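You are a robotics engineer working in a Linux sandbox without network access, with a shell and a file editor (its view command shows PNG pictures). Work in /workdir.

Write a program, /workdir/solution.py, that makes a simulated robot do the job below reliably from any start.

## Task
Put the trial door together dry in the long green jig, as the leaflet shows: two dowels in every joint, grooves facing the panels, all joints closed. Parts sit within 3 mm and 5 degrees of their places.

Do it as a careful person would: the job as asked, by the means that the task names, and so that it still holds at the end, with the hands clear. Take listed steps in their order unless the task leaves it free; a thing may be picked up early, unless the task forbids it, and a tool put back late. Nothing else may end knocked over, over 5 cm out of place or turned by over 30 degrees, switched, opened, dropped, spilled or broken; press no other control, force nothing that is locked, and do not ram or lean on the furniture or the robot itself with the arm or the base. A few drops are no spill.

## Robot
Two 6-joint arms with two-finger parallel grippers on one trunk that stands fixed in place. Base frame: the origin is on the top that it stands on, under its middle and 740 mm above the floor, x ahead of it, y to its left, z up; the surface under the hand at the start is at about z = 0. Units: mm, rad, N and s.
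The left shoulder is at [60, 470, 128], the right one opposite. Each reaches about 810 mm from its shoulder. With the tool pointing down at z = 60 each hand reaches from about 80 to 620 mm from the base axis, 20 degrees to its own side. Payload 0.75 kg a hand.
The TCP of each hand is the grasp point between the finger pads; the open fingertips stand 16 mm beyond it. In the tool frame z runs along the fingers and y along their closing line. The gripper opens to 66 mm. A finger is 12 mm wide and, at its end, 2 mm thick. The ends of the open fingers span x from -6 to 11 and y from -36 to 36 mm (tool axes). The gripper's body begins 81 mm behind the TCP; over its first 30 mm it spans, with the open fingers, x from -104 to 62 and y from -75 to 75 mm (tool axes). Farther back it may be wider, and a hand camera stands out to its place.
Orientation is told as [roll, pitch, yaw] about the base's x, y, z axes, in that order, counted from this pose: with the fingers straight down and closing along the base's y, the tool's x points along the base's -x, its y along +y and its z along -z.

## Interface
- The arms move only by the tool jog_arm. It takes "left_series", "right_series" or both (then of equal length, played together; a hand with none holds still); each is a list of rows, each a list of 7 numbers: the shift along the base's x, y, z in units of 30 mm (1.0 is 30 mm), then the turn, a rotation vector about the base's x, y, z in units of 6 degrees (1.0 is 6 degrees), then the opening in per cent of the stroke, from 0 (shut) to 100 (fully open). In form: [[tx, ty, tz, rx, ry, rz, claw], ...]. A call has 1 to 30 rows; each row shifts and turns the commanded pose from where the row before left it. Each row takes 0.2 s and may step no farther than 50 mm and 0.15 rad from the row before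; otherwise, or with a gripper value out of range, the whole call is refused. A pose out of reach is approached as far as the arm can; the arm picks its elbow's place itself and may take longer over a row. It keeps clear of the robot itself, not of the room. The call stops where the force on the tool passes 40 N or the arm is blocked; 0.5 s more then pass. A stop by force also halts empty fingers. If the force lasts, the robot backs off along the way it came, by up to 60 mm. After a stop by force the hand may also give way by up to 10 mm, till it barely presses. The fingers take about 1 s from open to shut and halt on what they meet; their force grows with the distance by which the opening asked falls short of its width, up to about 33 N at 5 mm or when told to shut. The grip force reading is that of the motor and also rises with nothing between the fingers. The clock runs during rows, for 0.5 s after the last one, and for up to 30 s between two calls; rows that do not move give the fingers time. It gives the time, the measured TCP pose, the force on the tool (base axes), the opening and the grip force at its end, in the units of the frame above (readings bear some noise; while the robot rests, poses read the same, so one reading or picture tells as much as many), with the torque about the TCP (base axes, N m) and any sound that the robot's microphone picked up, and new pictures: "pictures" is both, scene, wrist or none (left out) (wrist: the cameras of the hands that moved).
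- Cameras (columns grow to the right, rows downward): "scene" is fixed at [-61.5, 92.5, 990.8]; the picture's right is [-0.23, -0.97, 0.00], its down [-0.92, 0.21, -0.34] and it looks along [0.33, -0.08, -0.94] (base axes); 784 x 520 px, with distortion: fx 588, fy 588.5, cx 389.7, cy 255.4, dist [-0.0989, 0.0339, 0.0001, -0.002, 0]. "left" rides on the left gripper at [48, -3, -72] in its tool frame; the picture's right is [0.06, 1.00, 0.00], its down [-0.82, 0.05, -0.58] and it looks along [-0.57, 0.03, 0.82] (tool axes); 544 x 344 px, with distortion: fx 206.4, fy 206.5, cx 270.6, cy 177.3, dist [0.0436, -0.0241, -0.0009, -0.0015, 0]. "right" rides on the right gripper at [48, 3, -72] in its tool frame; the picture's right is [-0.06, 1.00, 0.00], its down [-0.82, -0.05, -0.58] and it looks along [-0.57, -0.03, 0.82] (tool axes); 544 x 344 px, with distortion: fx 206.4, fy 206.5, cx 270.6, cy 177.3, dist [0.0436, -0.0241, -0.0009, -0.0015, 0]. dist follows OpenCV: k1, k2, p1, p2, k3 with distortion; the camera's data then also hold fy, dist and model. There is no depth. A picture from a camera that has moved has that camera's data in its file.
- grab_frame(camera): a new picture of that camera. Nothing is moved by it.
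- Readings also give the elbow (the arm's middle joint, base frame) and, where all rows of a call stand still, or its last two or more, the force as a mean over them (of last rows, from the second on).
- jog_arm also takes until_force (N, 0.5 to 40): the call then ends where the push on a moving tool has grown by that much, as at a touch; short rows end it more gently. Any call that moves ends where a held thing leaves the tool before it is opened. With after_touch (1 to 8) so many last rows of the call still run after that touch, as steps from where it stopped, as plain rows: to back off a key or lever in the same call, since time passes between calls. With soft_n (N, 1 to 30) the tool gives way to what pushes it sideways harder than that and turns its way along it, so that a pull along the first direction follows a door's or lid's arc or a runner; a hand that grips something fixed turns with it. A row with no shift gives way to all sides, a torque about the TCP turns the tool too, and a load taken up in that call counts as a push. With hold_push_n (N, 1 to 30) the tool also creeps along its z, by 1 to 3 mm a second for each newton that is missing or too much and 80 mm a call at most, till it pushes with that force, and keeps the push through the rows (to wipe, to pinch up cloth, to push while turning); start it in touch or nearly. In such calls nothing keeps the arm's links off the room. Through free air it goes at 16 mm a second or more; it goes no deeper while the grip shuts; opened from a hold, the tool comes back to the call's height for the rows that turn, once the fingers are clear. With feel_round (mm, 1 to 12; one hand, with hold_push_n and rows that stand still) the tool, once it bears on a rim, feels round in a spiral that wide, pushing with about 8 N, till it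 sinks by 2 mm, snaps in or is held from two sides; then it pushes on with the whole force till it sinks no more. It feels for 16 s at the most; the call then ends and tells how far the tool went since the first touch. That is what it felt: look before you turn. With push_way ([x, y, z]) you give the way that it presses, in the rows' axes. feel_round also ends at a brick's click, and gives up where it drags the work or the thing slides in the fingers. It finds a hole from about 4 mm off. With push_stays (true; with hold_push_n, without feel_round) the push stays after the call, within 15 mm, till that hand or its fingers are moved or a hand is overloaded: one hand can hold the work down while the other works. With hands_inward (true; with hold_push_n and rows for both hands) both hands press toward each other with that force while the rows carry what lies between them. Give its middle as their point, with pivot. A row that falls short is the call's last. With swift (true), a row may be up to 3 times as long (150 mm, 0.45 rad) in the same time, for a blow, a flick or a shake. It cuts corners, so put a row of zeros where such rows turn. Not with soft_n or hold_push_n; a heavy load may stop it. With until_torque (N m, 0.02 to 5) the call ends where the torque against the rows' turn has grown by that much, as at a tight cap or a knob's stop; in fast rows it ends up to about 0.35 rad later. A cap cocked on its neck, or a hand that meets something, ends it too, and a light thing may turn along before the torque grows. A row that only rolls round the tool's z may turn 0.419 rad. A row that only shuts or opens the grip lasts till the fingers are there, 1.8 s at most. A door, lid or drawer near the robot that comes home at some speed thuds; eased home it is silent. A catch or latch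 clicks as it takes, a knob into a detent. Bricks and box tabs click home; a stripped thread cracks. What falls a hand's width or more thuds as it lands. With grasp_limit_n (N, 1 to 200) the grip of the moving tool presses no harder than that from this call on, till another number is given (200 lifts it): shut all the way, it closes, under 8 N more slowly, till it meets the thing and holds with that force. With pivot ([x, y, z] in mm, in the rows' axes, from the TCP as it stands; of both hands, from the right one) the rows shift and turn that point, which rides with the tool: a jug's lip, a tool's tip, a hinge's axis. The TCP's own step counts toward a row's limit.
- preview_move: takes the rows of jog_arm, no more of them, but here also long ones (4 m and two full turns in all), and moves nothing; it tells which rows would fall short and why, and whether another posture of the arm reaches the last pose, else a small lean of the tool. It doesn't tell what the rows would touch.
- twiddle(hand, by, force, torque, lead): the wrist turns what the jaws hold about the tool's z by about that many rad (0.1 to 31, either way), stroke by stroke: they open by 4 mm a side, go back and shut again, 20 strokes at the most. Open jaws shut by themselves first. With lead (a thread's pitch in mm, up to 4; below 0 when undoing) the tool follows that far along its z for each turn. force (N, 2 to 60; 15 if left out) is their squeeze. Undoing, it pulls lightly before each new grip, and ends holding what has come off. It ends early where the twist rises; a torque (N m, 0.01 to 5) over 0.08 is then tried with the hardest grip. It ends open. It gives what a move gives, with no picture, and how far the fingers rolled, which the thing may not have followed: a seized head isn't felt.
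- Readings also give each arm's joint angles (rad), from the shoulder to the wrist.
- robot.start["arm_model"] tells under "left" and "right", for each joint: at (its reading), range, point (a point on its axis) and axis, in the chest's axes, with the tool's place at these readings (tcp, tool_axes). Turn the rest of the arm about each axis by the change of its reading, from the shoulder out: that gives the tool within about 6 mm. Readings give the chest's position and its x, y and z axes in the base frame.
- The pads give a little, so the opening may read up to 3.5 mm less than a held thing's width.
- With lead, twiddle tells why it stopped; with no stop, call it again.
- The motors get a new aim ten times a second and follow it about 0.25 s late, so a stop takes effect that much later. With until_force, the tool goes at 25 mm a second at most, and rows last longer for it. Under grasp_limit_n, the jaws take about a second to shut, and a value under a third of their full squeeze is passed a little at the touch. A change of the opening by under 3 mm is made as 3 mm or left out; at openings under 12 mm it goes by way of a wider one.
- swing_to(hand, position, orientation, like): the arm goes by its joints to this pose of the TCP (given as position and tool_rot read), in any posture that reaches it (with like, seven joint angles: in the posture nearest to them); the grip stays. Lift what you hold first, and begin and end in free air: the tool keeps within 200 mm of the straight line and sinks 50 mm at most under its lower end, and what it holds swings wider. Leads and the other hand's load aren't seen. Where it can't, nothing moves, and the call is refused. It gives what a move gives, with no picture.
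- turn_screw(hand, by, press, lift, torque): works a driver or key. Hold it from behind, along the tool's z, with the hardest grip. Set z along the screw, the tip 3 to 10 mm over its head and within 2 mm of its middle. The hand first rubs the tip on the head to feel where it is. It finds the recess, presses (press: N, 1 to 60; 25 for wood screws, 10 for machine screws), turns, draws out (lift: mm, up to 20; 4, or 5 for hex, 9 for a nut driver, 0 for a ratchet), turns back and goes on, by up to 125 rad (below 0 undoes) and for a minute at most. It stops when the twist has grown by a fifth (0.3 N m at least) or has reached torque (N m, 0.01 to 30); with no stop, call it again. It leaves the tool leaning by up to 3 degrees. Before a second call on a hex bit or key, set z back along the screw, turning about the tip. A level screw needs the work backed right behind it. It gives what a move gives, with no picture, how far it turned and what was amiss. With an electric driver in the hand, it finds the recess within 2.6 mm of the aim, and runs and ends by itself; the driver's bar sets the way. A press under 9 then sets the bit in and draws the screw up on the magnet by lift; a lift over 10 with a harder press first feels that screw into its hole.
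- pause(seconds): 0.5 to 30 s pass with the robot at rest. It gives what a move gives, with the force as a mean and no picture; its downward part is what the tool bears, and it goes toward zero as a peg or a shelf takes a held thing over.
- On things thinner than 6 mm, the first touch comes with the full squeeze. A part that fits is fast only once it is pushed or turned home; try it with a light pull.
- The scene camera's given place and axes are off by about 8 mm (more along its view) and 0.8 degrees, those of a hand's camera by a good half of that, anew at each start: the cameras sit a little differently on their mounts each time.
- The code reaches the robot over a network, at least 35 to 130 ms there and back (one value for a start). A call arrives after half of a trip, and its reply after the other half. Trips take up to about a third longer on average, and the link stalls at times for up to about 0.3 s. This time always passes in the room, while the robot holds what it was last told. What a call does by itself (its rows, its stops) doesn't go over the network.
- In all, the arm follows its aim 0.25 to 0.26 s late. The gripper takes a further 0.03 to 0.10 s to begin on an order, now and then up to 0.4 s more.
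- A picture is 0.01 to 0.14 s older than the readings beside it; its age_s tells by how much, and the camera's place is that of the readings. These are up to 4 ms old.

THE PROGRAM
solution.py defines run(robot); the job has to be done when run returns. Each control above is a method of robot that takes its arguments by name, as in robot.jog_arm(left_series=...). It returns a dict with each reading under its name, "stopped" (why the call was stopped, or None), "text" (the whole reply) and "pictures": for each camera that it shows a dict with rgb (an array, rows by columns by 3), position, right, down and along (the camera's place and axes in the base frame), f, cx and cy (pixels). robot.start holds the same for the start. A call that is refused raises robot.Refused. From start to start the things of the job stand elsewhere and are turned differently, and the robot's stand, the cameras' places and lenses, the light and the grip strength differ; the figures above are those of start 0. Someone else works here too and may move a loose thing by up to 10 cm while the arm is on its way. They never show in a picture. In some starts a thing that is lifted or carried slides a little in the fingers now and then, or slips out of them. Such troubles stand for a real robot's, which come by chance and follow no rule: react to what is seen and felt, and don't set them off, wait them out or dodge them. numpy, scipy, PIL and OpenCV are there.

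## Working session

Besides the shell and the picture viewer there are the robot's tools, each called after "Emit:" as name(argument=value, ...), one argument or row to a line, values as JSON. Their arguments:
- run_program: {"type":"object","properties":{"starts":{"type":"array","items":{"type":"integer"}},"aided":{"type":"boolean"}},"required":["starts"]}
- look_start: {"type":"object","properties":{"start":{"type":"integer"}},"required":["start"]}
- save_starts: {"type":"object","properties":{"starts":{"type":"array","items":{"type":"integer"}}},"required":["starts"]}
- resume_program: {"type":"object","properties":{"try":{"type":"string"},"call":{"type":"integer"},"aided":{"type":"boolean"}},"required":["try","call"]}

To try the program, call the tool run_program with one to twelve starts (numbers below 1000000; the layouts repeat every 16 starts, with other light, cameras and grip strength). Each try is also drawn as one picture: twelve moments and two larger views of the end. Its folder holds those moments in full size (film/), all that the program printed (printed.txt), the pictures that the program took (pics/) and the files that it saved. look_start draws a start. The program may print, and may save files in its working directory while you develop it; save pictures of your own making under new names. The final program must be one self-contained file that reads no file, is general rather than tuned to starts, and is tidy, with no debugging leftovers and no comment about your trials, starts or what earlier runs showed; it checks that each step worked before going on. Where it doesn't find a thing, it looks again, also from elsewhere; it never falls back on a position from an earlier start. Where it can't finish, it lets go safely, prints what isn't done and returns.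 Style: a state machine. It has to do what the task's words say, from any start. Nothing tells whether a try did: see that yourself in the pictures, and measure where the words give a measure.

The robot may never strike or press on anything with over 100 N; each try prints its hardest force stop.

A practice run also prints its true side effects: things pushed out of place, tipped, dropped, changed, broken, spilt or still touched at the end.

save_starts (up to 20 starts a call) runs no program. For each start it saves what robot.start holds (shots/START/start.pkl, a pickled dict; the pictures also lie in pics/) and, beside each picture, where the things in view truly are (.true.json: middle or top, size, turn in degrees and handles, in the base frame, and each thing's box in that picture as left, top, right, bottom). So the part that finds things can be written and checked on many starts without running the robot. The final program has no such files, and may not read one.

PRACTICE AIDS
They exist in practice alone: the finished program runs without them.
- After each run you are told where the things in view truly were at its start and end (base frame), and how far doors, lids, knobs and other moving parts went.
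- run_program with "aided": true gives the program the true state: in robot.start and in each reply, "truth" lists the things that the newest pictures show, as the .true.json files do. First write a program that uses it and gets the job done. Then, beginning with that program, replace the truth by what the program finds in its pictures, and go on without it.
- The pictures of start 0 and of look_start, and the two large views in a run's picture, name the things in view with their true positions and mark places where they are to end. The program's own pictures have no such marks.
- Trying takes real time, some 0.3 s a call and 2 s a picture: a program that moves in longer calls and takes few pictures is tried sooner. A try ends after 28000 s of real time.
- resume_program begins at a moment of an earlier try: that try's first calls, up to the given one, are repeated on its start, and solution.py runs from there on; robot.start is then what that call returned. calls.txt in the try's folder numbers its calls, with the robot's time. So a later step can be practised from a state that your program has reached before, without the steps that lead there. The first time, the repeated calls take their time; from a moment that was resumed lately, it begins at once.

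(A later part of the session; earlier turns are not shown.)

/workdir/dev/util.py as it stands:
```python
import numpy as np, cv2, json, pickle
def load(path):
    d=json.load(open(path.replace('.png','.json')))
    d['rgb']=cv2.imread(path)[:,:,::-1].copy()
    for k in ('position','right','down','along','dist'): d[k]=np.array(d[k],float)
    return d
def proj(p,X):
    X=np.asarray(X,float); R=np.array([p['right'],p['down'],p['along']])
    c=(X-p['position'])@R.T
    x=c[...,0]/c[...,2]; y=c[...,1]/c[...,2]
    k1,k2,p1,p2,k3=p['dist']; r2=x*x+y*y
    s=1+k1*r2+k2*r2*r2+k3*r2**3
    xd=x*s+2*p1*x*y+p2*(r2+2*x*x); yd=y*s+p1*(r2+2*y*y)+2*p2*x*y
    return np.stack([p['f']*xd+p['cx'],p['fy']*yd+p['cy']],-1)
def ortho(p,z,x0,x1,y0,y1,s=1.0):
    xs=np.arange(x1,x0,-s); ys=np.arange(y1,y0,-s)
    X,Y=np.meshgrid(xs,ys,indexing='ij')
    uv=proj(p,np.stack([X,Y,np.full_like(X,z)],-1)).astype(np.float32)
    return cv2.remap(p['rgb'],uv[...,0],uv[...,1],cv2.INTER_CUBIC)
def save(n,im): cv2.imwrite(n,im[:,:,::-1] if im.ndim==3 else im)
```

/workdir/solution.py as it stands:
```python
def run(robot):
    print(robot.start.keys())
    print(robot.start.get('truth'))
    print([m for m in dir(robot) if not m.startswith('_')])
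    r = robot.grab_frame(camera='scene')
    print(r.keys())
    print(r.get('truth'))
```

View /workdir/pics/o.png

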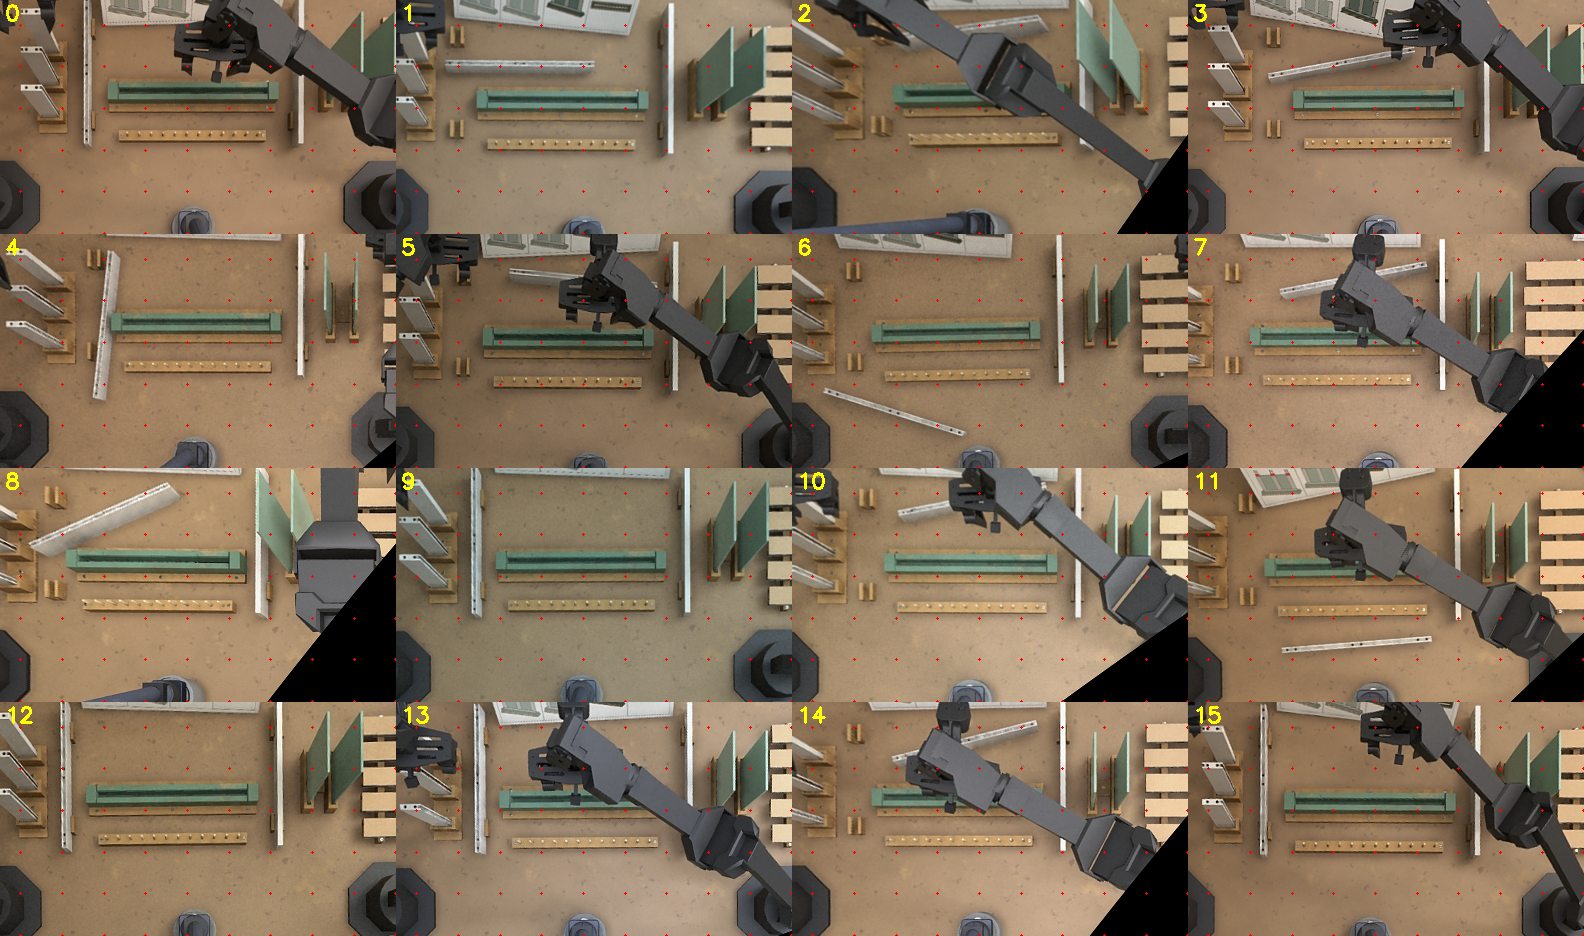

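```bash
cd /workdir; cat > dev/lib0.py <<'E'
import numpy as np, cv2, pickle, time
from scipy.spatial.transform import Rotation as Rot
R0=np.diag([-1.,1.,-1.])
np.set_printoptions(precision=2,suppress=True,linewidth=200)
def rpy(r,p,y): return Rot.from_euler('xyz',[r,p,y],degrees=True).as_matrix()@R0
class Rig:
    def __init__(s,robot):
        s.robot=robot; s.last=robot.start; s.log=[]
        s.cmd={h:[s.pos(h),s.rot(h)] for h in('left','right')}
        s.claw={h:100. for h in s.cmd}
    def pos(s,h): return np.array(s.last[h+'_position'],float)
    def rot(s,h): return Rot.from_euler('xyz',s.last[h+'_tool_rot']).as_matrix()@R0
    def rec(s,r,tag=''):
        if 'time_s' in r: s.last=r
        d={k:v for k,v in s.last.items() if k not in('pictures',)}; d['pictures']=r.get('pictures',{}); d['tag']=tag
        d['cmd']={h:(s.cmd[h][0].copy(),s.cmd[h][1].copy()) for h in s.cmd}
        s.log.append(d); return r
    def rows(s,h,p=None,R=None,claw=None,step=25,rstep=0.1,still=0):
        p0,Ra=s.cmd[h]
        p=p0 if p is None else np.array(p,float); R=Ra if R is None else R
        if claw is not None: s.claw[h]=claw
        rv=Rot.from_matrix(R@Ra.T).as_rotvec()
        n=int(max(1,np.ceil(np.linalg.norm(p-p0)/step),np.ceil(np.linalg.norm(rv)/rstep)))
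        n=min(n,30-still)
        s.cmd[h]=[p,R]
        return [[*map(float,(p-p0)/n/30),*map(float,np.degrees(rv)/n/6),float(s.claw[h])]]*n+[[0,0,0,0,0,0,float(s.claw[h])]]*still
    def go(s,h,p=None,R=None,claw=None,step=25,still=0,tag='',**kw):
        r=s.rec(s.robot.jog_arm(**{h+'_series':s.rows(h,p,R,claw,step,still=still)},**kw),tag)
        e=np.degrees(Rot.from_matrix(s.rot(h)@s.cmd[h][1].T).as_rotvec())
        print(len(s.log)-1,tag,h,'t',r['time_s'],'cmd',s.cmd[h][0],'err',s.pos(h)-s.cmd[h][0],e,'F',r[h+'_ft_force'],'w',r[h+'_grip_width'],r['stopped'] or '')
        return r
    def save(s): pickle.dump(s.log,open('log.pkl','wb'))
E
cat > dev/e1.py <<'E'
def run(robot):
    g=Rig(robot)
    P=dict(pictures='wrist',still=2)
    g.go('left',[300,470,350])
    g.go('right',[300,-470,300],pictures='scene')
    g.go('left',[330,200,330],**P)
    for z,x in((220,460),(120,420)):
        for y in (230,140,50,-40):
            g.go('left',[x,y,z],rpy(0,-25,0),**P)
    g.go('left',[330,0,200],rpy(0,0,0),**P)
    g.go('left',[330,150,80],rpy(0,0,0),**P)
    g.go('left',[235,100,70],rpy(0,0,0),**P)
    g.go('left',[235,100,250],rpy(0,0,0),**P)
    g.go('left',[260,220,120],rpy(0,0,0),**P)
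    g.go('left',[380,220,120],rpy(0,0,0),**P)
    g.go('left',[300,200,260],rpy(0,0,0),**P)
    g.go('left',[270,320,230],rpy(0,0,0),**P)
    g.go('left',[370,320,230],rpy(0,0,0),**P)
    g.go('left',[370,320,240],rpy(0,0,-90),**P)
    g.go('left',[300,470,350])
    g.go('right',[350,-350,240],rpy(0,0,0),**P)
    g.go('right',[250,-250,240],rpy(0,0,0),**P)
    g.go('right',[230,-235,120],rpy(0,0,0),**P)
    print(g.last['text'])
    g.save()
E
cat dev/lib0.py dev/e1.py > solution.py
```

```text
(no output)
```

Emit:
run_program(
  starts=[0],
)

```text
start 0: the program ran to its end; ended at 59 s after 25 calls; force stops 2, the hardest at 57 N; side effects: none; picture: runs/004_start0/film.png
truly, at the start (base frame, mm): 
truly, at the end (base frame, mm): 
 [330. 150.  80.] err [-5.3 30.1  1. ] [-2.1  -0.69 -6.03] F [3.8, -7.1, 0.9] w 65.8 
13  left t 32.8 cmd [235. 100.  70.] err [-3.4 31.   2.8] [-1.95 -1.1  -6.04] F [3.9, -7.6, -0.7] w 65.8 
14  left t 35.4 cmd [235. 100. 250.] err [-2.7 26.3  1.9] [-1.84 -1.11 -6.21] F [-0.6, 1.9, -4.3] w 65.8 
15  left t 38.0 cmd [260. 220. 120.] err [-4.8 28.4  8.5] [-2.65 -1.35 -6.05] F [4.0, -5.5, 3.4] w 65.7 
16  left t 39.6 cmd [380. 220. 120.] err [-62.7  25.8   7.8] [-2.99  1.35  0.84] F [5.1, -3.1, 0.7] w 65.8 stopped in row 5 (left hand): the force on the tool passed its limit at 57 N (the readings are from after the stop); the commanded pose is now the measured one
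17  left t 42.1 cmd [300. 200. 260.] err [-62.1  25.8   3.1] [-2.18  1.2   0.19] F [-0.5, 0.0, -4.7] w 65.8 
18  left t 43.8 cmd [270. 320. 230.] err [-50.9 -13.6  19.2] [-2.82  1.24  0.95] F [0.4, 6.4, -4.4] w 65.8 stopped in row 6 (left hand): the arm was blocked; the commanded pose is now the measured one
19  left t 45.9 cmd [370. 320. 230.] err [-50.7 -11.5  18.9] [-2.94  1.46  1.07] F [-6.5, 4.3, -4.9] w 65.8 
20  left t 50.1 cmd [370. 320. 240.] err [-51.5 -12.6  15.9] [1.15 4.08 1.46] F [-4.3, 2.7, -4.4] w 65.8 
21  left t 52.5 cmd [300. 470. 350.] err [-47.2 -15.8  14.2] [0.76 4.93 1.11] F [-0.5, -0.7, -4.6] w 65.8 
22  right t 54.7 cmd [ 350. -350.  240.] err [-1.4 -4.8  1.5] [0.69 1.09 0.22] F [-4.9, -3.0, -2.3] w 66.0 
23  right t 56.9 cmd [ 250. -250.  240.] err [ 2.  -0.3 -1.2] [0.11 1.32 0.11] F [3.4, 3.2, 2.5] w 66.0 
24  right t 59.0 cmd [ 230. -235.  120.] err [ 0.8 -1.4  6.1] [1.09 0.29 0.11] F [1.3, 0.9, 3.5] w 66.0 
time_s: 59.0
left_position: [252.6, 455.0, 364.7]
left_tool_rot: [-0.086, 0.017, -1.553]
left_ft_force: [1.0, -0.7, -4.5]
left_mean force: [-0.05, -0.65, -4.89]
left_ft_torque: [-0.06, -0.11, -0.01]
left_grip_width: 65.8
left_gripper_force: 0.0
left_joint angles: [0.087, -0.384, 0.0, 1.489, -0.012, 2.126, -1.471]
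left_elbow: [3.1, 474.7, 428.1]
right_position: [230.8, -236.4, 126.1]
right_tool_rot: [0.019, 0.005, 0.002]
right_ft_force: [1.3, 0.9, 3.5]
right_mean force: [1.09, 0.37, 3.16]
right_ft_torque: [-0.17, 0.17, 0.0]
right_grip_width: 66.0
right_gripper_force: 0.1
right_joint angles: [0.929, -0.173, 0.0, 2.112, 0.017, 1.192, 0.92]
right_elbow: [63.9, -464.2, 434.0]
right joints allow a turn about the tool's z of: [2.094, -3.84]
chest position: [0.1, -0.1, 128.0]
chest axes: [[1.0, 0.0, 0.0], [0.0, 1.0, 0.0], [0.0, 0.0, 1.0]]
stops so far: 3, the hardest at 57 N
```

```bash
cd /workdir; ls runs/004_start0 runs/004_start0/pics | head -80 | tr '\n' ' '; head -14 runs/004_start0/printed.txt; head -5 runs/004_start0/calls.txt | cut -c1-300
cat > dev/mont.py <<'E'
import sys, cv2, numpy as np, glob
# mont.py out cols scale files...
out,cols,sc=sys.argv[1],int(sys.argv[2]),float(sys.argv[3])
ims=[]
for f in sys.argv[4:]:
    im=cv2.imread(f)
    if im.shape[1]!=544: im=cv2.resize(im,(544,344),interpolation=cv2.INTER_AREA)
    im=cv2.resize(im,None,fx=sc,fy=sc,interpolation=cv2.INTER_CUBIC if sc>1 else cv2.INTER_AREA)
    cv2.putText(im,f.split('/')[-1][:-4],(3,14),0,.45,(0,255,255),1); ims.append(im)
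while len(ims)%cols: ims.append(ims[0]*0)
cv2.imwrite(out,np.vstack([np.hstack(ims[i:i+cols]) for i in range(0,len(ims),cols)]))
E
python3 dev/mont.py pics/a.png 3 1 $(ls runs/004_start0/pics/*left.png | head -12)
```

```text
runs/004_start0: calls.txt film film.png log.pkl pics printed.txt solution.py  runs/004_start0/pics: 000_left.json 000_left.png 000_right.json 000_right.png 000_scene.json 000_scene.png 002_scene.json 002_scene.png 003_left.json 003_left.png 004_left.json 004_left.png 006_left.json 006_left.png 007_left.json 007_left.png 008_left.json 008_left.png 009_left.json 009_left.png 011_left.json 011_left.png 012_left.json 012_left.png 013_left.json 013_left.png 015_left.json 015_left.png 016_left.json 016_left.png 017_left.json 017_left.png 019_left.json 019_left.png 020_left.json 020_left.png 022_left.json 022_left.png 023_left.json 023_left.png 024_left.json 024_left.png 026_left.json 026_left.png 027_left.json 027_left.png 030_right.json 030_right.png 031_right.json 031_right.png 033_right.json 033_right.png 0  left t 2.2 cmd [300. 470. 350.] err [ 4.4  0.4 -0.4] [-0.52  0.23  0.01] F [4.8, -0.5, 4.0] w 66.0 
1  right t 6.6 cmd [ 300. -470.  300.] err [ 2.3 -0.1  1.8] [1.2 0.8 0.1] F [0.5, -0.1, -3.9] w 66.0 
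2  left t 9.8 cmd [330. 200. 330.] err [-0.8  0.9 -0.4] [ 0.17 -0.29  0.11] F [-6.0, 6.8, -7.5] w 66.0 
3  left t 12.3 cmd [460. 230. 220.] err [-3.5 -1.9 -5.2] [ 0.37  0.7  -0.46] F [4.6, -4.1, 3.8] w 66.0 
4  left t 14.1 cmd [460. 140. 220.] err [-3.7  3.1 -1.2] [ 0.26  0.19 -0.28] F [-7.1, 7.3, -4.2] w 66.0 
5  left t 15.9 cmd [460.  50. 220.] err [-2.3  1.7 -4.5] [ 0.36  0.19 -0.35] F [-9.0, 12.3, -6.2] w 66.0 
6  left t 17.0 cmd [460. -40. 220.] err [-0.7 69.2 -4.3] [ 0.26  0.13 -0.17] F [-4.6, 4.9, -0.7] w 66.0 
7  left t 20.4 cmd [420. 230. 120.] err [-7.1 26.6  8.2] [-0.6  -1.26 -7.75] F [-5.2, 2.5, -2.0] w 62.9 stopped in row 14 (left hand): the force on the tool passed its limit at 40 N (the readings are from after the stop); the commanded pose is now the measured one
8  left t 22.2 cmd [420. 140. 120.] err [-5.8 31.5  8.2] [-0.43 -1.1  -6.76] F [-5.1, 6.5, -1.2] w 65.8 
9  left t 24.0 cmd [420.  50. 120.] err [-3.7 30.3  8. ] [-0.22 -1.12 -6.83] F [-5.8, 8.8, -1.5] w 65.8 
10  left t 25.9 cmd [420. -40. 120.] err [-3.4 31.   5.3] [-0.08 -1.3  -6.82] F [-6.5, 11.7, -2.9] w 65.8 
11  left t 28.1 cmd [330.   0. 200.] err [ -3.4  26.7 -13.8] [-0.83 -0.53 -5.96] F [0.3, -0.6, -3.1] w 65.8 
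12  left t 30.7 cmd [330. 150.  80.] err [-5.3 30.1  1. ] [-2.1  -0.69 -6.03] F [3.8, -7.1, 0.9] w 65.8 
13  left t 32.8 cmd [235. 100.  70.] err [-3.4 31.   2.8] [-1.95 -1.1  -6.04] F [3.9, -7.6, -0.7] w 65.8 
1 2.2 s jog_arm
2 6.6 s jog_arm
3 9.8 s jog_arm
4 12.3 s jog_arm
5 14.1 s jog_arm
```

View /workdir/pics/a.png

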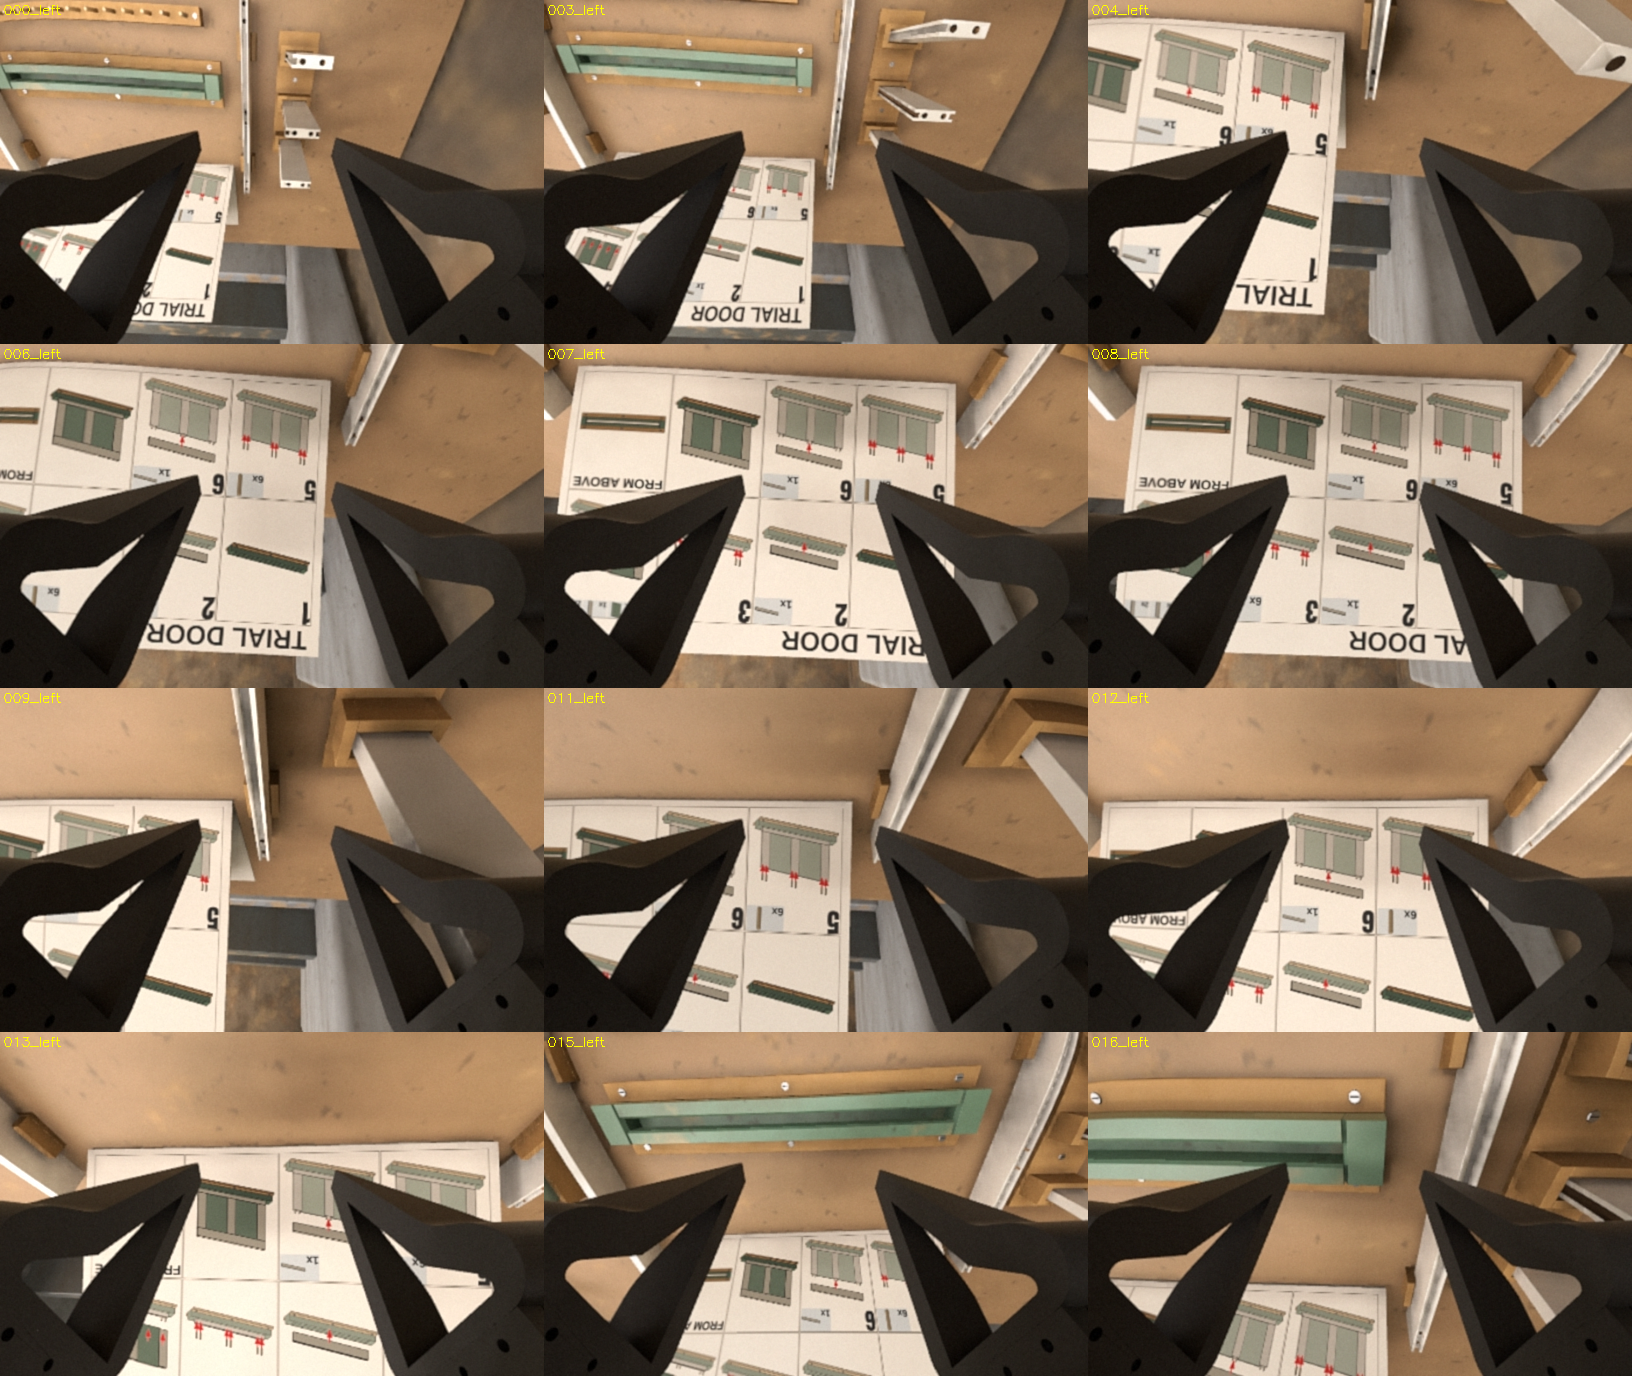

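```bash
cd /workdir; python3 dev/mont.py pics/a.png 3 1 runs/004_start0/pics/{017,020,022,024,026,027}_left.png runs/004_start0/pics/03?_right.png
python3 - <<'E'
import cv2,numpy as np
a=cv2.imread('shots/9/pics/000_scene.png')[0:165,275:525]
b=cv2.imread('shots/12/pics/000_scene.png')[0:165,260:510]
cv2.imwrite('pics/b.png',cv2.resize(np.hstack([a,b]),None,fx=3.2,fy=3.2,interpolation=cv2.INTER_CUBIC))
E
```

```text
(no output)
```

View /workdir/pics/a.png

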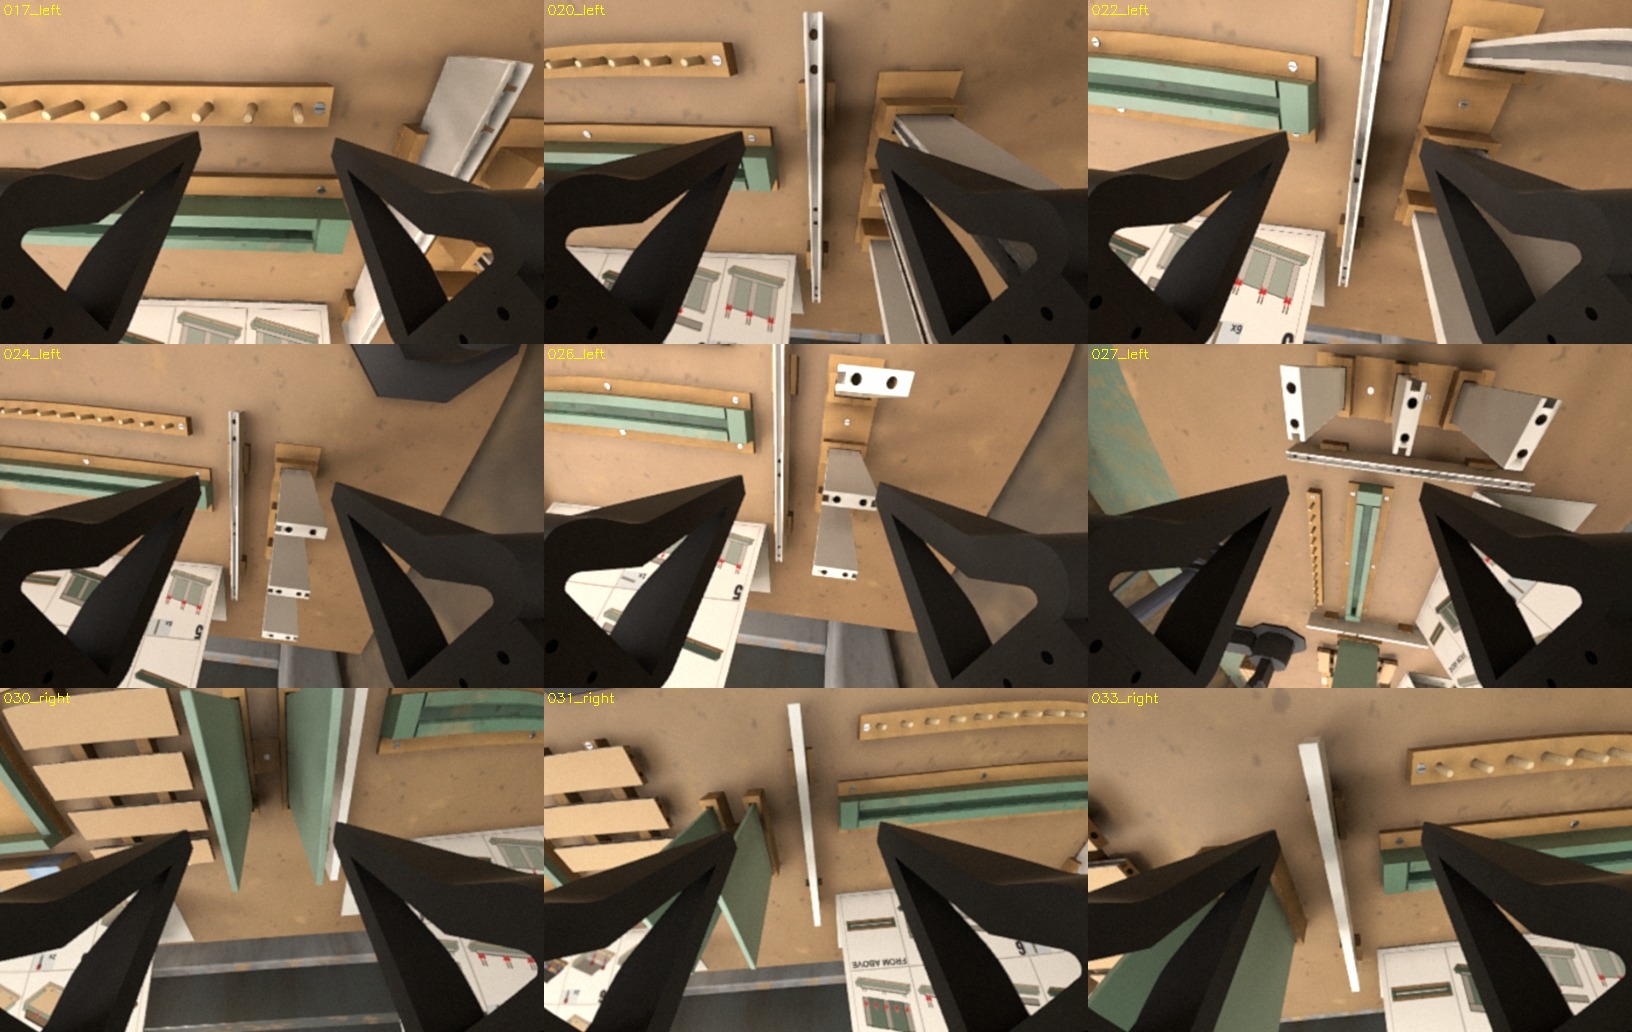

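View /workdir/pics/b.png

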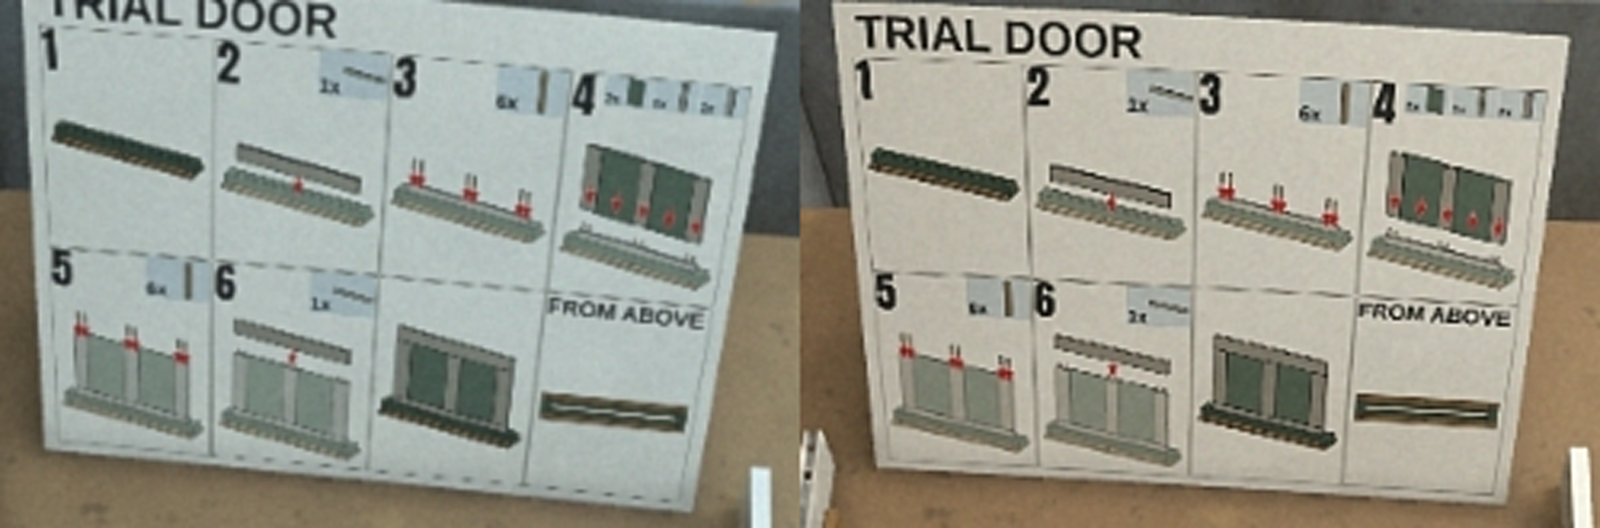

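```bash
cd /workdir
python3 - <<'E'
s=open('dev/lib0.py').read()
s=s.replace("        return r\n    def save","        if r['stopped']: s.cmd[h]=[s.pos(h),s.rot(h)]\n        return r\n    def save")
s+='''
def view(target,d,yaw=0,pitch=0,roll=0,ang=14):
    R=rpy(roll,pitch,yaw); a=np.radians(ang)
    return np.array(target)-R@(np.array([48,0,-72])+d*np.array([-np.sin(a),0,np.cos(a)])),R
'''
open('dev/lib0.py','w').write(s)
E
cat > dev/e2.py <<'E'
def run(robot):
    t0=time.time()
    g=Rig(robot)
    P=dict(pictures='wrist',still=2)
    g.go('left',[300,470,350])
    g.go('right',[300,-470,300],pictures='scene')
    def V(h,*a,**k): g.go(h,*view(*a,**k),**P)
    for h,s in(('left',1),('right',-1)):
        V(h,[290,s*100,20],380)
        V(h,[290,0,20],300)
        V(h,[290,s*120,20],280)
        V(h,[300,s*130,20],220,pitch=-15)
        V(h,[330,s*150,20],160)
        V(h,[330,s*120,20],170,pitch=-25)
        V(h,[230,s*120,20],130,pitch=-25)
        V(h,[230,s*0,20],150,pitch=0)
        V(h,[290,-s*100,20],230,pitch=0)
        V(h,[290,-s*100,20],230,yaw=-s*45)
        V(h,[310,-s*150,20],200,yaw=-s*90,pitch=-15)
        V(h,[330,-s*160,20],150,yaw=-s*90,pitch=-25)
        V(h,[280,0,20],250,yaw=-s*90)
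        V(h,[280,s*160,20],280,yaw=-s*90)
        V(h,[330,s*250,20],380,yaw=-s*90)
        V(h,[360,s*320,100],260,yaw=-s*90)
        V(h,[360,s*300,100],280,yaw=-s*45,pitch=-10)
        V(h,[300,s*300,100],230,yaw=0,pitch=-10)
        V(h,[400,s*300,100],230,yaw=0,pitch=0)
        V(h,[350,s*270,60],330,yaw=s*45,pitch=0)
        V(h,[350,s*270,60],300,yaw=s*90,pitch=-10)
        V(h,[350,s*200,30],260,yaw=s*90,pitch=-10)
        V(h,[250,s*200,30],330,yaw=s*30,pitch=-10)
        g.go(h,[300,s*470,330],rpy(0,0,0))
    g.go('left',[250,80,250],rpy(0,0,-90))
    V('right',[250,80,270],260,yaw=90,pitch=-60)
    g.go('left',claw=0,still=8,pictures='wrist')
    g.go('right',**P)
    g.go('left',R=rpy(0,0,0))
    g.go('right',**P)
    g.go('left',claw=20,still=8,pictures='wrist')
    g.save(); print(time.time()-t0)
E
cat dev/lib0.py dev/e2.py > solution.py
```

```text
(no output)
```

Emit:
run_program(
  starts=[0,9],
)

```text
start 0: the program ran to its end; ended at 141 s after 57 calls; force stops 0; side effects: none; picture: runs/005_start0/film.png
truly, at the start (base frame, mm): 
truly, at the end (base frame, mm): 
6, 13.1, 1.0] w 66.0 
36  right t 87.8 cmd [310.   118.04 137.8 ] err [-17.2  -42.74 -56.2 ] [-3.08  2.51  0.38] F [7.0, 15.3, 0.9] w 66.0 
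37  right t 89.4 cmd [330.   139.53  91.6 ] err [-16.1  -43.23 -38.  ] [-1.62  1.83  0.72] F [3.0, 5.7, 1.4] w 66.0 
38  right t 92.0 cmd [280.   -12.48 190.57] err [-13.3  -37.52 -43.67] [-1.89  2.3  -0.26] F [5.4, 10.2, 0.5] w 66.0 
39  right t 94.4 cmd [ 280.   -179.74  219.68] err [-14.2  -37.76 -33.98] [-1.08  2.18 -0.3 ] F [3.9, 5.9, 1.6] w 66.0 
40  right t 96.8 cmd [ 330.   -293.93  316.71] err [-13.8  -38.17 -36.71] [-1.09  3.09 -0.13] F [-0.3, 0.1, -4.7] w 66.0 
41  right t 98.5 cmd [ 360.   -334.9   280.28] err [-15.7  -39.9  -26.08] [-0.34  1.6  -0.11] F [1.6, 1.0, 4.2] w 66.0 
42  right t 101.4 cmd [ 321.74 -338.26  293.22] err [-12.24 -40.84 -31.42] [0.04 2.19 0.46] F [4.3, 1.9, 4.5] w 66.0 
43  right t 104.0 cmd [ 266.22 -300.    247.54] err [-14.42 -40.2  -29.84] [0.68 1.12 0.34] F [4.0, 2.2, 4.4] w 66.0 
44  right t 106.2 cmd [ 392.36 -300.    251.17] err [-17.46 -40.3  -30.57] [ 0.98  0.91 -0.29] F [-6.5, -2.1, -4.9] w 66.0 
45  right t 108.9 cmd [ 327.49 -247.49  308.2 ] err [-12.99 -39.41 -39.6 ] [-0.2   0.85 -0.03] F [-0.9, -0.4, -4.7] w 66.0 
46  right t 111.7 cmd [ 350.   -207.75  271.49] err [-15.5  -40.85 -31.49] [ 0.03 -0.39  0.29] F [-4.9, -6.1, -3.7] w 66.0 
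47  right t 113.6 cmd [ 350.   -154.02  204.95] err [-15.6  -41.58 -27.65] [-0.03 -0.9   0.15] F [1.0, 0.8, 2.5] w 66.0 
48  right t 116.8 cmd [ 185.52 -162.78  268.9 ] err [-13.52 -37.72 -33.  ] [ 0.04  0.08 -0.42] F [2.3, 7.1, 3.0] w 66.0 
49  right t 120.2 cmd [ 300. -470.  330.] err [-16.6 -38.5 -30.8] [ 1.32  0.69 -0.12] F [-3.5, 1.7, -5.6] w 66.0 
50  left t 124.2 cmd [250.  80. 250.] err [ 2.6  2.1 -2.8] [0.28 0.92 0.74] F [-3.8, 8.2, -4.8] w 66.0 
51  right t 129.0 cmd [250.   -83.57 347.23] err [-14.9  -43.23 -32.73] [-1.2   1.33  0.91] F [-2.2, -2.9, -2.4] w 66.0 
52  left t 132.5 cmd [250.  80. 250.] err [ 1.4  1.  -2.9] [0.63 1.03 0.4 ] F [-3.8, 8.5, -5.6] w 0.0 
53  right t 133.7 cmd [250.   -83.57 347.23] err [-14.8  -43.03 -32.53] [-1.08  1.32  0.91] F [-2.2, -3.1, -1.3] w 66.0 
54  left t 137.5 cmd [250.  80. 250.] err [ 2.3 -2.1 -2.9] [ 0.17 -0.   -0.11] F [1.7, -3.6, 2.2] w 0.0 
55  right t 138.7 cmd [250.   -83.57 347.23] err [-14.8  -43.03 -32.43] [-1.08  1.32  0.91] F [-1.3, -2.6, -0.9] w 66.0 
56  left t 141.4 cmd [250.  80. 250.] err [ 2.1 -2.2 -2.9] [ 0.17 -0.   -0.11] F [2.6, -3.7, 2.5] w 13.0 
93.90038418769836

start 9: the program ran to its end; ended at 139 s after 57 calls; force stops 1, the hardest at 40 N; side effects: none; picture: runs/005_start9/film.png
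truly, at the start (base frame, mm): 
truly, at the end (base frame, mm): 
 -0.02] F [6.0, 15.9, 0.2] w 66.0 
37  right t 87.4 cmd [330.   139.53  91.6 ] err [-19.1  -42.63 -37.  ] [-0.59  0.11 -0.17] F [1.6, 3.2, 2.9] w 66.0 
38  right t 88.9 cmd [280.   -12.48 190.57] err [  28.4    60.08 -135.27] [15.24  0.05  0.41] F [-0.8, -1.9, 1.7] w 66.0 stopped in row 5 (right hand): the force on the tool passed its limit at 40 N (the readings are from after the stop); the commanded pose is now the measured one
39  right t 92.3 cmd [ 280.   -179.74  219.68] err [ 2.8   8.54 -0.78] [-0.18  0.69  0.53] F [5.1, 6.8, 1.6] w 66.0 
40  right t 94.7 cmd [ 330.   -293.93  316.71] err [ 4.    6.43 -3.21] [-0.29  1.49  0.52] F [-0.6, -0.7, -4.7] w 66.0 
41  right t 96.3 cmd [ 360.   -334.9   280.28] err [4.2  6.3  3.82] [0.22 1.09 0.47] F [6.1, 3.5, 5.2] w 66.0 
42  right t 99.2 cmd [ 321.74 -338.26  293.22] err [2.96 4.46 3.88] [-0.22  0.06  0.47] F [3.4, 0.4, 1.8] w 66.0 
43  right t 101.8 cmd [ 266.22 -300.    247.54] err [2.18 5.7  7.06] [-0.9  -0.32  0.24] F [4.5, 1.5, 3.7] w 66.0 
44  right t 104.1 cmd [ 392.36 -300.    251.17] err [-1.56  5.    4.63] [-0.8  -0.4   0.28] F [-6.2, -3.8, -4.9] w 66.0 
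45  right t 106.7 cmd [ 327.49 -247.49  308.2 ] err [ 4.01  7.09 -3.  ] [-2.32  1.16  0.81] F [-1.8, -1.9, -4.9] w 66.0 
46  right t 109.6 cmd [ 350.   -207.75  271.49] err [0.4  3.75 4.61] [-1.58  1.29  0.37] F [-3.1, -3.9, -2.4] w 66.0 
47  right t 111.4 cmd [ 350.   -154.02  204.95] err [0.3  3.62 7.95] [-1.4   0.61  0.39] F [0.0, -0.4, 2.9] w 66.0 
48  right t 114.7 cmd [ 185.52 -162.78  268.9 ] err [2.28 8.58 0.3 ] [-1.96 -0.03 -0.11] F [3.0, 6.5, 2.4] w 66.0 
49  right t 118.1 cmd [ 300. -470.  330.] err [-0.1  5.1  6.2] [-0.57 -0.4   0.28] F [-5.3, 0.0, -6.4] w 66.0 
50  left t 122.2 cmd [250.  80. 250.] err [-0.1  2.1 -1.6] [-0.01  0.69  0.91] F [-4.0, 8.1, -4.8] w 66.0 
51  right t 127.0 cmd [250.   -83.57 347.23] err [1.7  3.17 1.97] [-0.01  0.34 -0.31] F [-3.9, -5.2, -4.3] w 66.0 
52  left t 130.2 cmd [250.  80. 250.] err [-0.1 -0.5 -2. ] [-0.29  0.63  0.62] F [0.1, 0.1, 2.7] w 0.0 
53  right t 131.4 cmd [250.   -83.57 347.23] err [1.7  3.27 1.97] [-0.01  0.34 -0.31] F [-3.4, -5.1, -3.8] w 66.0 
54  left t 135.3 cmd [250.  80. 250.] err [ 0.9  0.6 -2.5] [ 0.52 -0.4   0.23] F [-3.5, 8.7, -4.6] w 0.0 
55  right t 136.5 cmd [250.   -83.57 347.23] err [1.7  3.27 1.97] [-0.01  0.34 -0.31] F [-2.1, -4.3, -3.8] w 66.0 
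56  left t 139.2 cmd [250.  80. 250.] err [ 0.6  0.4 -2.5] [ 0.52 -0.4   0.29] F [-1.7, 5.9, -2.3] w 12.9 
94.39839100837708
```

```bash
cd /workdir; sed -n '9,14p;33,38p' runs/005_start0/printed.txt | cut -c1-170; python3 - <<'E'
import pickle
L=pickle.load(open('runs/005_start0/log.pkl','rb'))
for i in (34,35,36):
    print(i,[l for l in L[i]['text'].split('\n') if not l.startswith(('left_','chest','right_f','right_g','right_m','right_t'))])
E
python3 dev/mont.py pics/a.png 3 1 $(ls runs/005_start9/pics/*t.png | tail -6)
```

```text
8  left t 22.4 cmd [222.12 120.    76.06] err [-2.42  2.6  -5.06] [ 0.99  0.01 -0.23] F [1.6, -6.3, -1.1] w 66.0 
9  left t 24.4 cmd [241.71   0.    93.54] err [-3.11  2.5  -2.14] [ 0.29 -0.4  -0.06] F [-4.7, 10.6, -1.5] w 66.0 
10  left t 25.9 cmd [ 282.36 -100.    171.17] err [-19.16  40.3  -34.37] [ 0.4  -0.4  -0.11] F [-3.0, 7.5, -1.6] w 66.0 
11  left t 28.5 cmd [284.6  -94.6  171.17] err [-19.3   39.5  -54.27] [1.7  0.81 0.13] F [6.1, -16.3, 2.6] w 66.0 
12  left t 31.3 cmd [ 310.   -118.04  137.8 ] err [-19.6   41.14 -53.9 ] [ 1.99  1.84 -0.24] F [6.4, -14.7, 0.8] w 66.0 
13  left t 32.9 cmd [ 330.   -139.53   91.6 ] err [-19.    40.43 -36.6 ] [ 0.42  0.99 -0.41] F [2.6, -5.7, 2.4] w 66.0 
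32  right t 78.8 cmd [ 222.12 -120.     76.06] err [ 2.68 -3.3  -9.36] [-0.89  0.87  0.23] F [1.7, 5.6, -0.9] w 66.0 
33  right t 80.8 cmd [241.71   0.    93.54] err [-0.31 -2.8  -3.24] [ 0.52  0.29 -0.12] F [-4.8, -10.5, -2.6] w 66.0 
34  right t 82.3 cmd [282.36 100.   171.17] err [-15.26 -38.5  -30.47] [ 1.15  0.11 -0.12] F [-1.1, -5.2, 0.6] w 66.0 
35  right t 84.9 cmd [284.6   94.6  171.17] err [-15.5  -39.5  -54.87] [-1.7   2.11 -0.32] F [4.6, 13.1, 1.0] w 66.0 
36  right t 87.8 cmd [310.   118.04 137.8 ] err [-17.2  -42.74 -56.2 ] [-3.08  2.51  0.38] F [7.0, 15.3, 0.9] w 66.0 
37  right t 89.4 cmd [330.   139.53  91.6 ] err [-16.1  -43.23 -38.  ] [-1.62  1.83  0.72] F [3.0, 5.7, 1.4] w 66.0 
34 ['time_s: 82.3', 'right_position: [267.1, 61.5, 140.7]', 'right_joint angles: [1.196, 0.991, 0.0, 0.246, 0.009, 1.887, 1.201]', 'right_elbow: [163.9, -205.9, 242.1]', 'right hand out of reach, approached as far as the arm can: row 4 (row 4: the arm is stretched; short by 9.0 mm and 0.0 rad)', "right joints allow a turn about the tool's z of: [1.745, -4.189]", 'hardest press of base, trunk or arm so far: 106 N', 'stops so far: 1']
35 ['time_s: 84.9', 'right_position: [269.1, 55.1, 116.3]', 'right_joint angles: [1.183, 0.969, 0.0, 0.377, 0.024, 1.838, 0.408]', 'right_elbow: [166.0, -209.8, 248.8]', "right joints allow a turn about the tool's z of: [2.618, -3.316]", 'hardest press of base, trunk or arm so far: 106 N', 'stops so far: 1']
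36 ['time_s: 87.8', 'right_position: [292.8, 75.3, 81.6]', 'right_joint angles: [1.124, 0.815, 0.0, 0.799, 0.131, 1.36, -0.464]', 'right_elbow: [172.1, -236.1, 290.0]', "right joints allow a turn about the tool's z of: [3.491, -2.443]", 'hardest press of base, trunk or arm so far: 106 N', 'stops so far: 1']
```

View /workdir/pics/a.png

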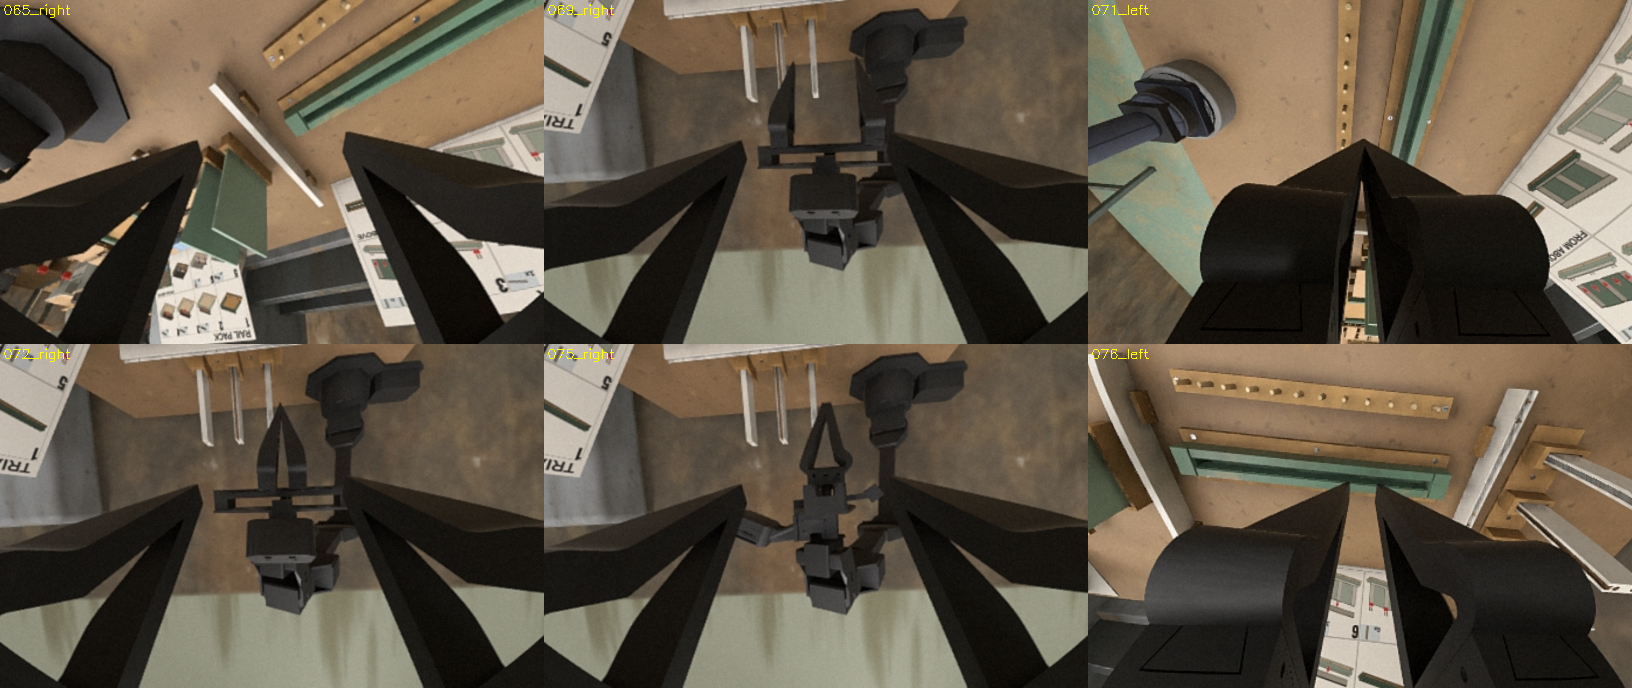

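```bash
cd /workdir; python3 - <<'E'
import pickle
for s in (0,9):
  L=pickle.load(open(f'runs/005_start{s}/log.pkl','rb'))
  prev=None
  for i,d in enumerate(L):
    t=[l for l in d['text'].split('\n') if 'hardest' in l or 'stops' in l or 'sound' in l]
    if t!=prev: print(s,i,t,d['left_position'],d['right_position'],d['stopped'])
    prev=t
E
python3 dev/mont.py pics/a.png 6 0.5 $(ls runs/005_start9/pics/*t.png | tail -n +3 | head -46)
```

```text
0 0 [] [304.4, 470.4, 349.6] [289.5, -21.3, 228.3] None
0 19 ['hardest press of base, trunk or arm so far: 106 N', 'stops so far: 1'] [257.8, 350.9, 220.0] [302.3, -470.9, 302.3] stopped in row 9 (left hand): the arm was blocked (upper arm on something outside); the commanded pose is now the measured one
9 0 [] [303.3, 467.3, 349.8] [395.4, -469.5, 203.5] None
9 19 ['hardest press of base, trunk or arm so far: 105 N', 'stops so far: 1'] [271.8, 355.5, 220.1] [301.8, -470.7, 297.5] stopped in row 7 (left hand): the arm was blocked (upper arm on something outside); the commanded pose is now the measured one
9 38 ['hardest press of base, trunk or arm so far: 105 N', 'stops so far: 2, the hardest at 40 N'] [300.5, 468.7, 329.6] [308.4, 47.6, 55.3] stopped in row 5 (right hand): the force on the tool passed its limit at 40 N (the readings are from after the stop); the commanded pose is now the measured one
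```

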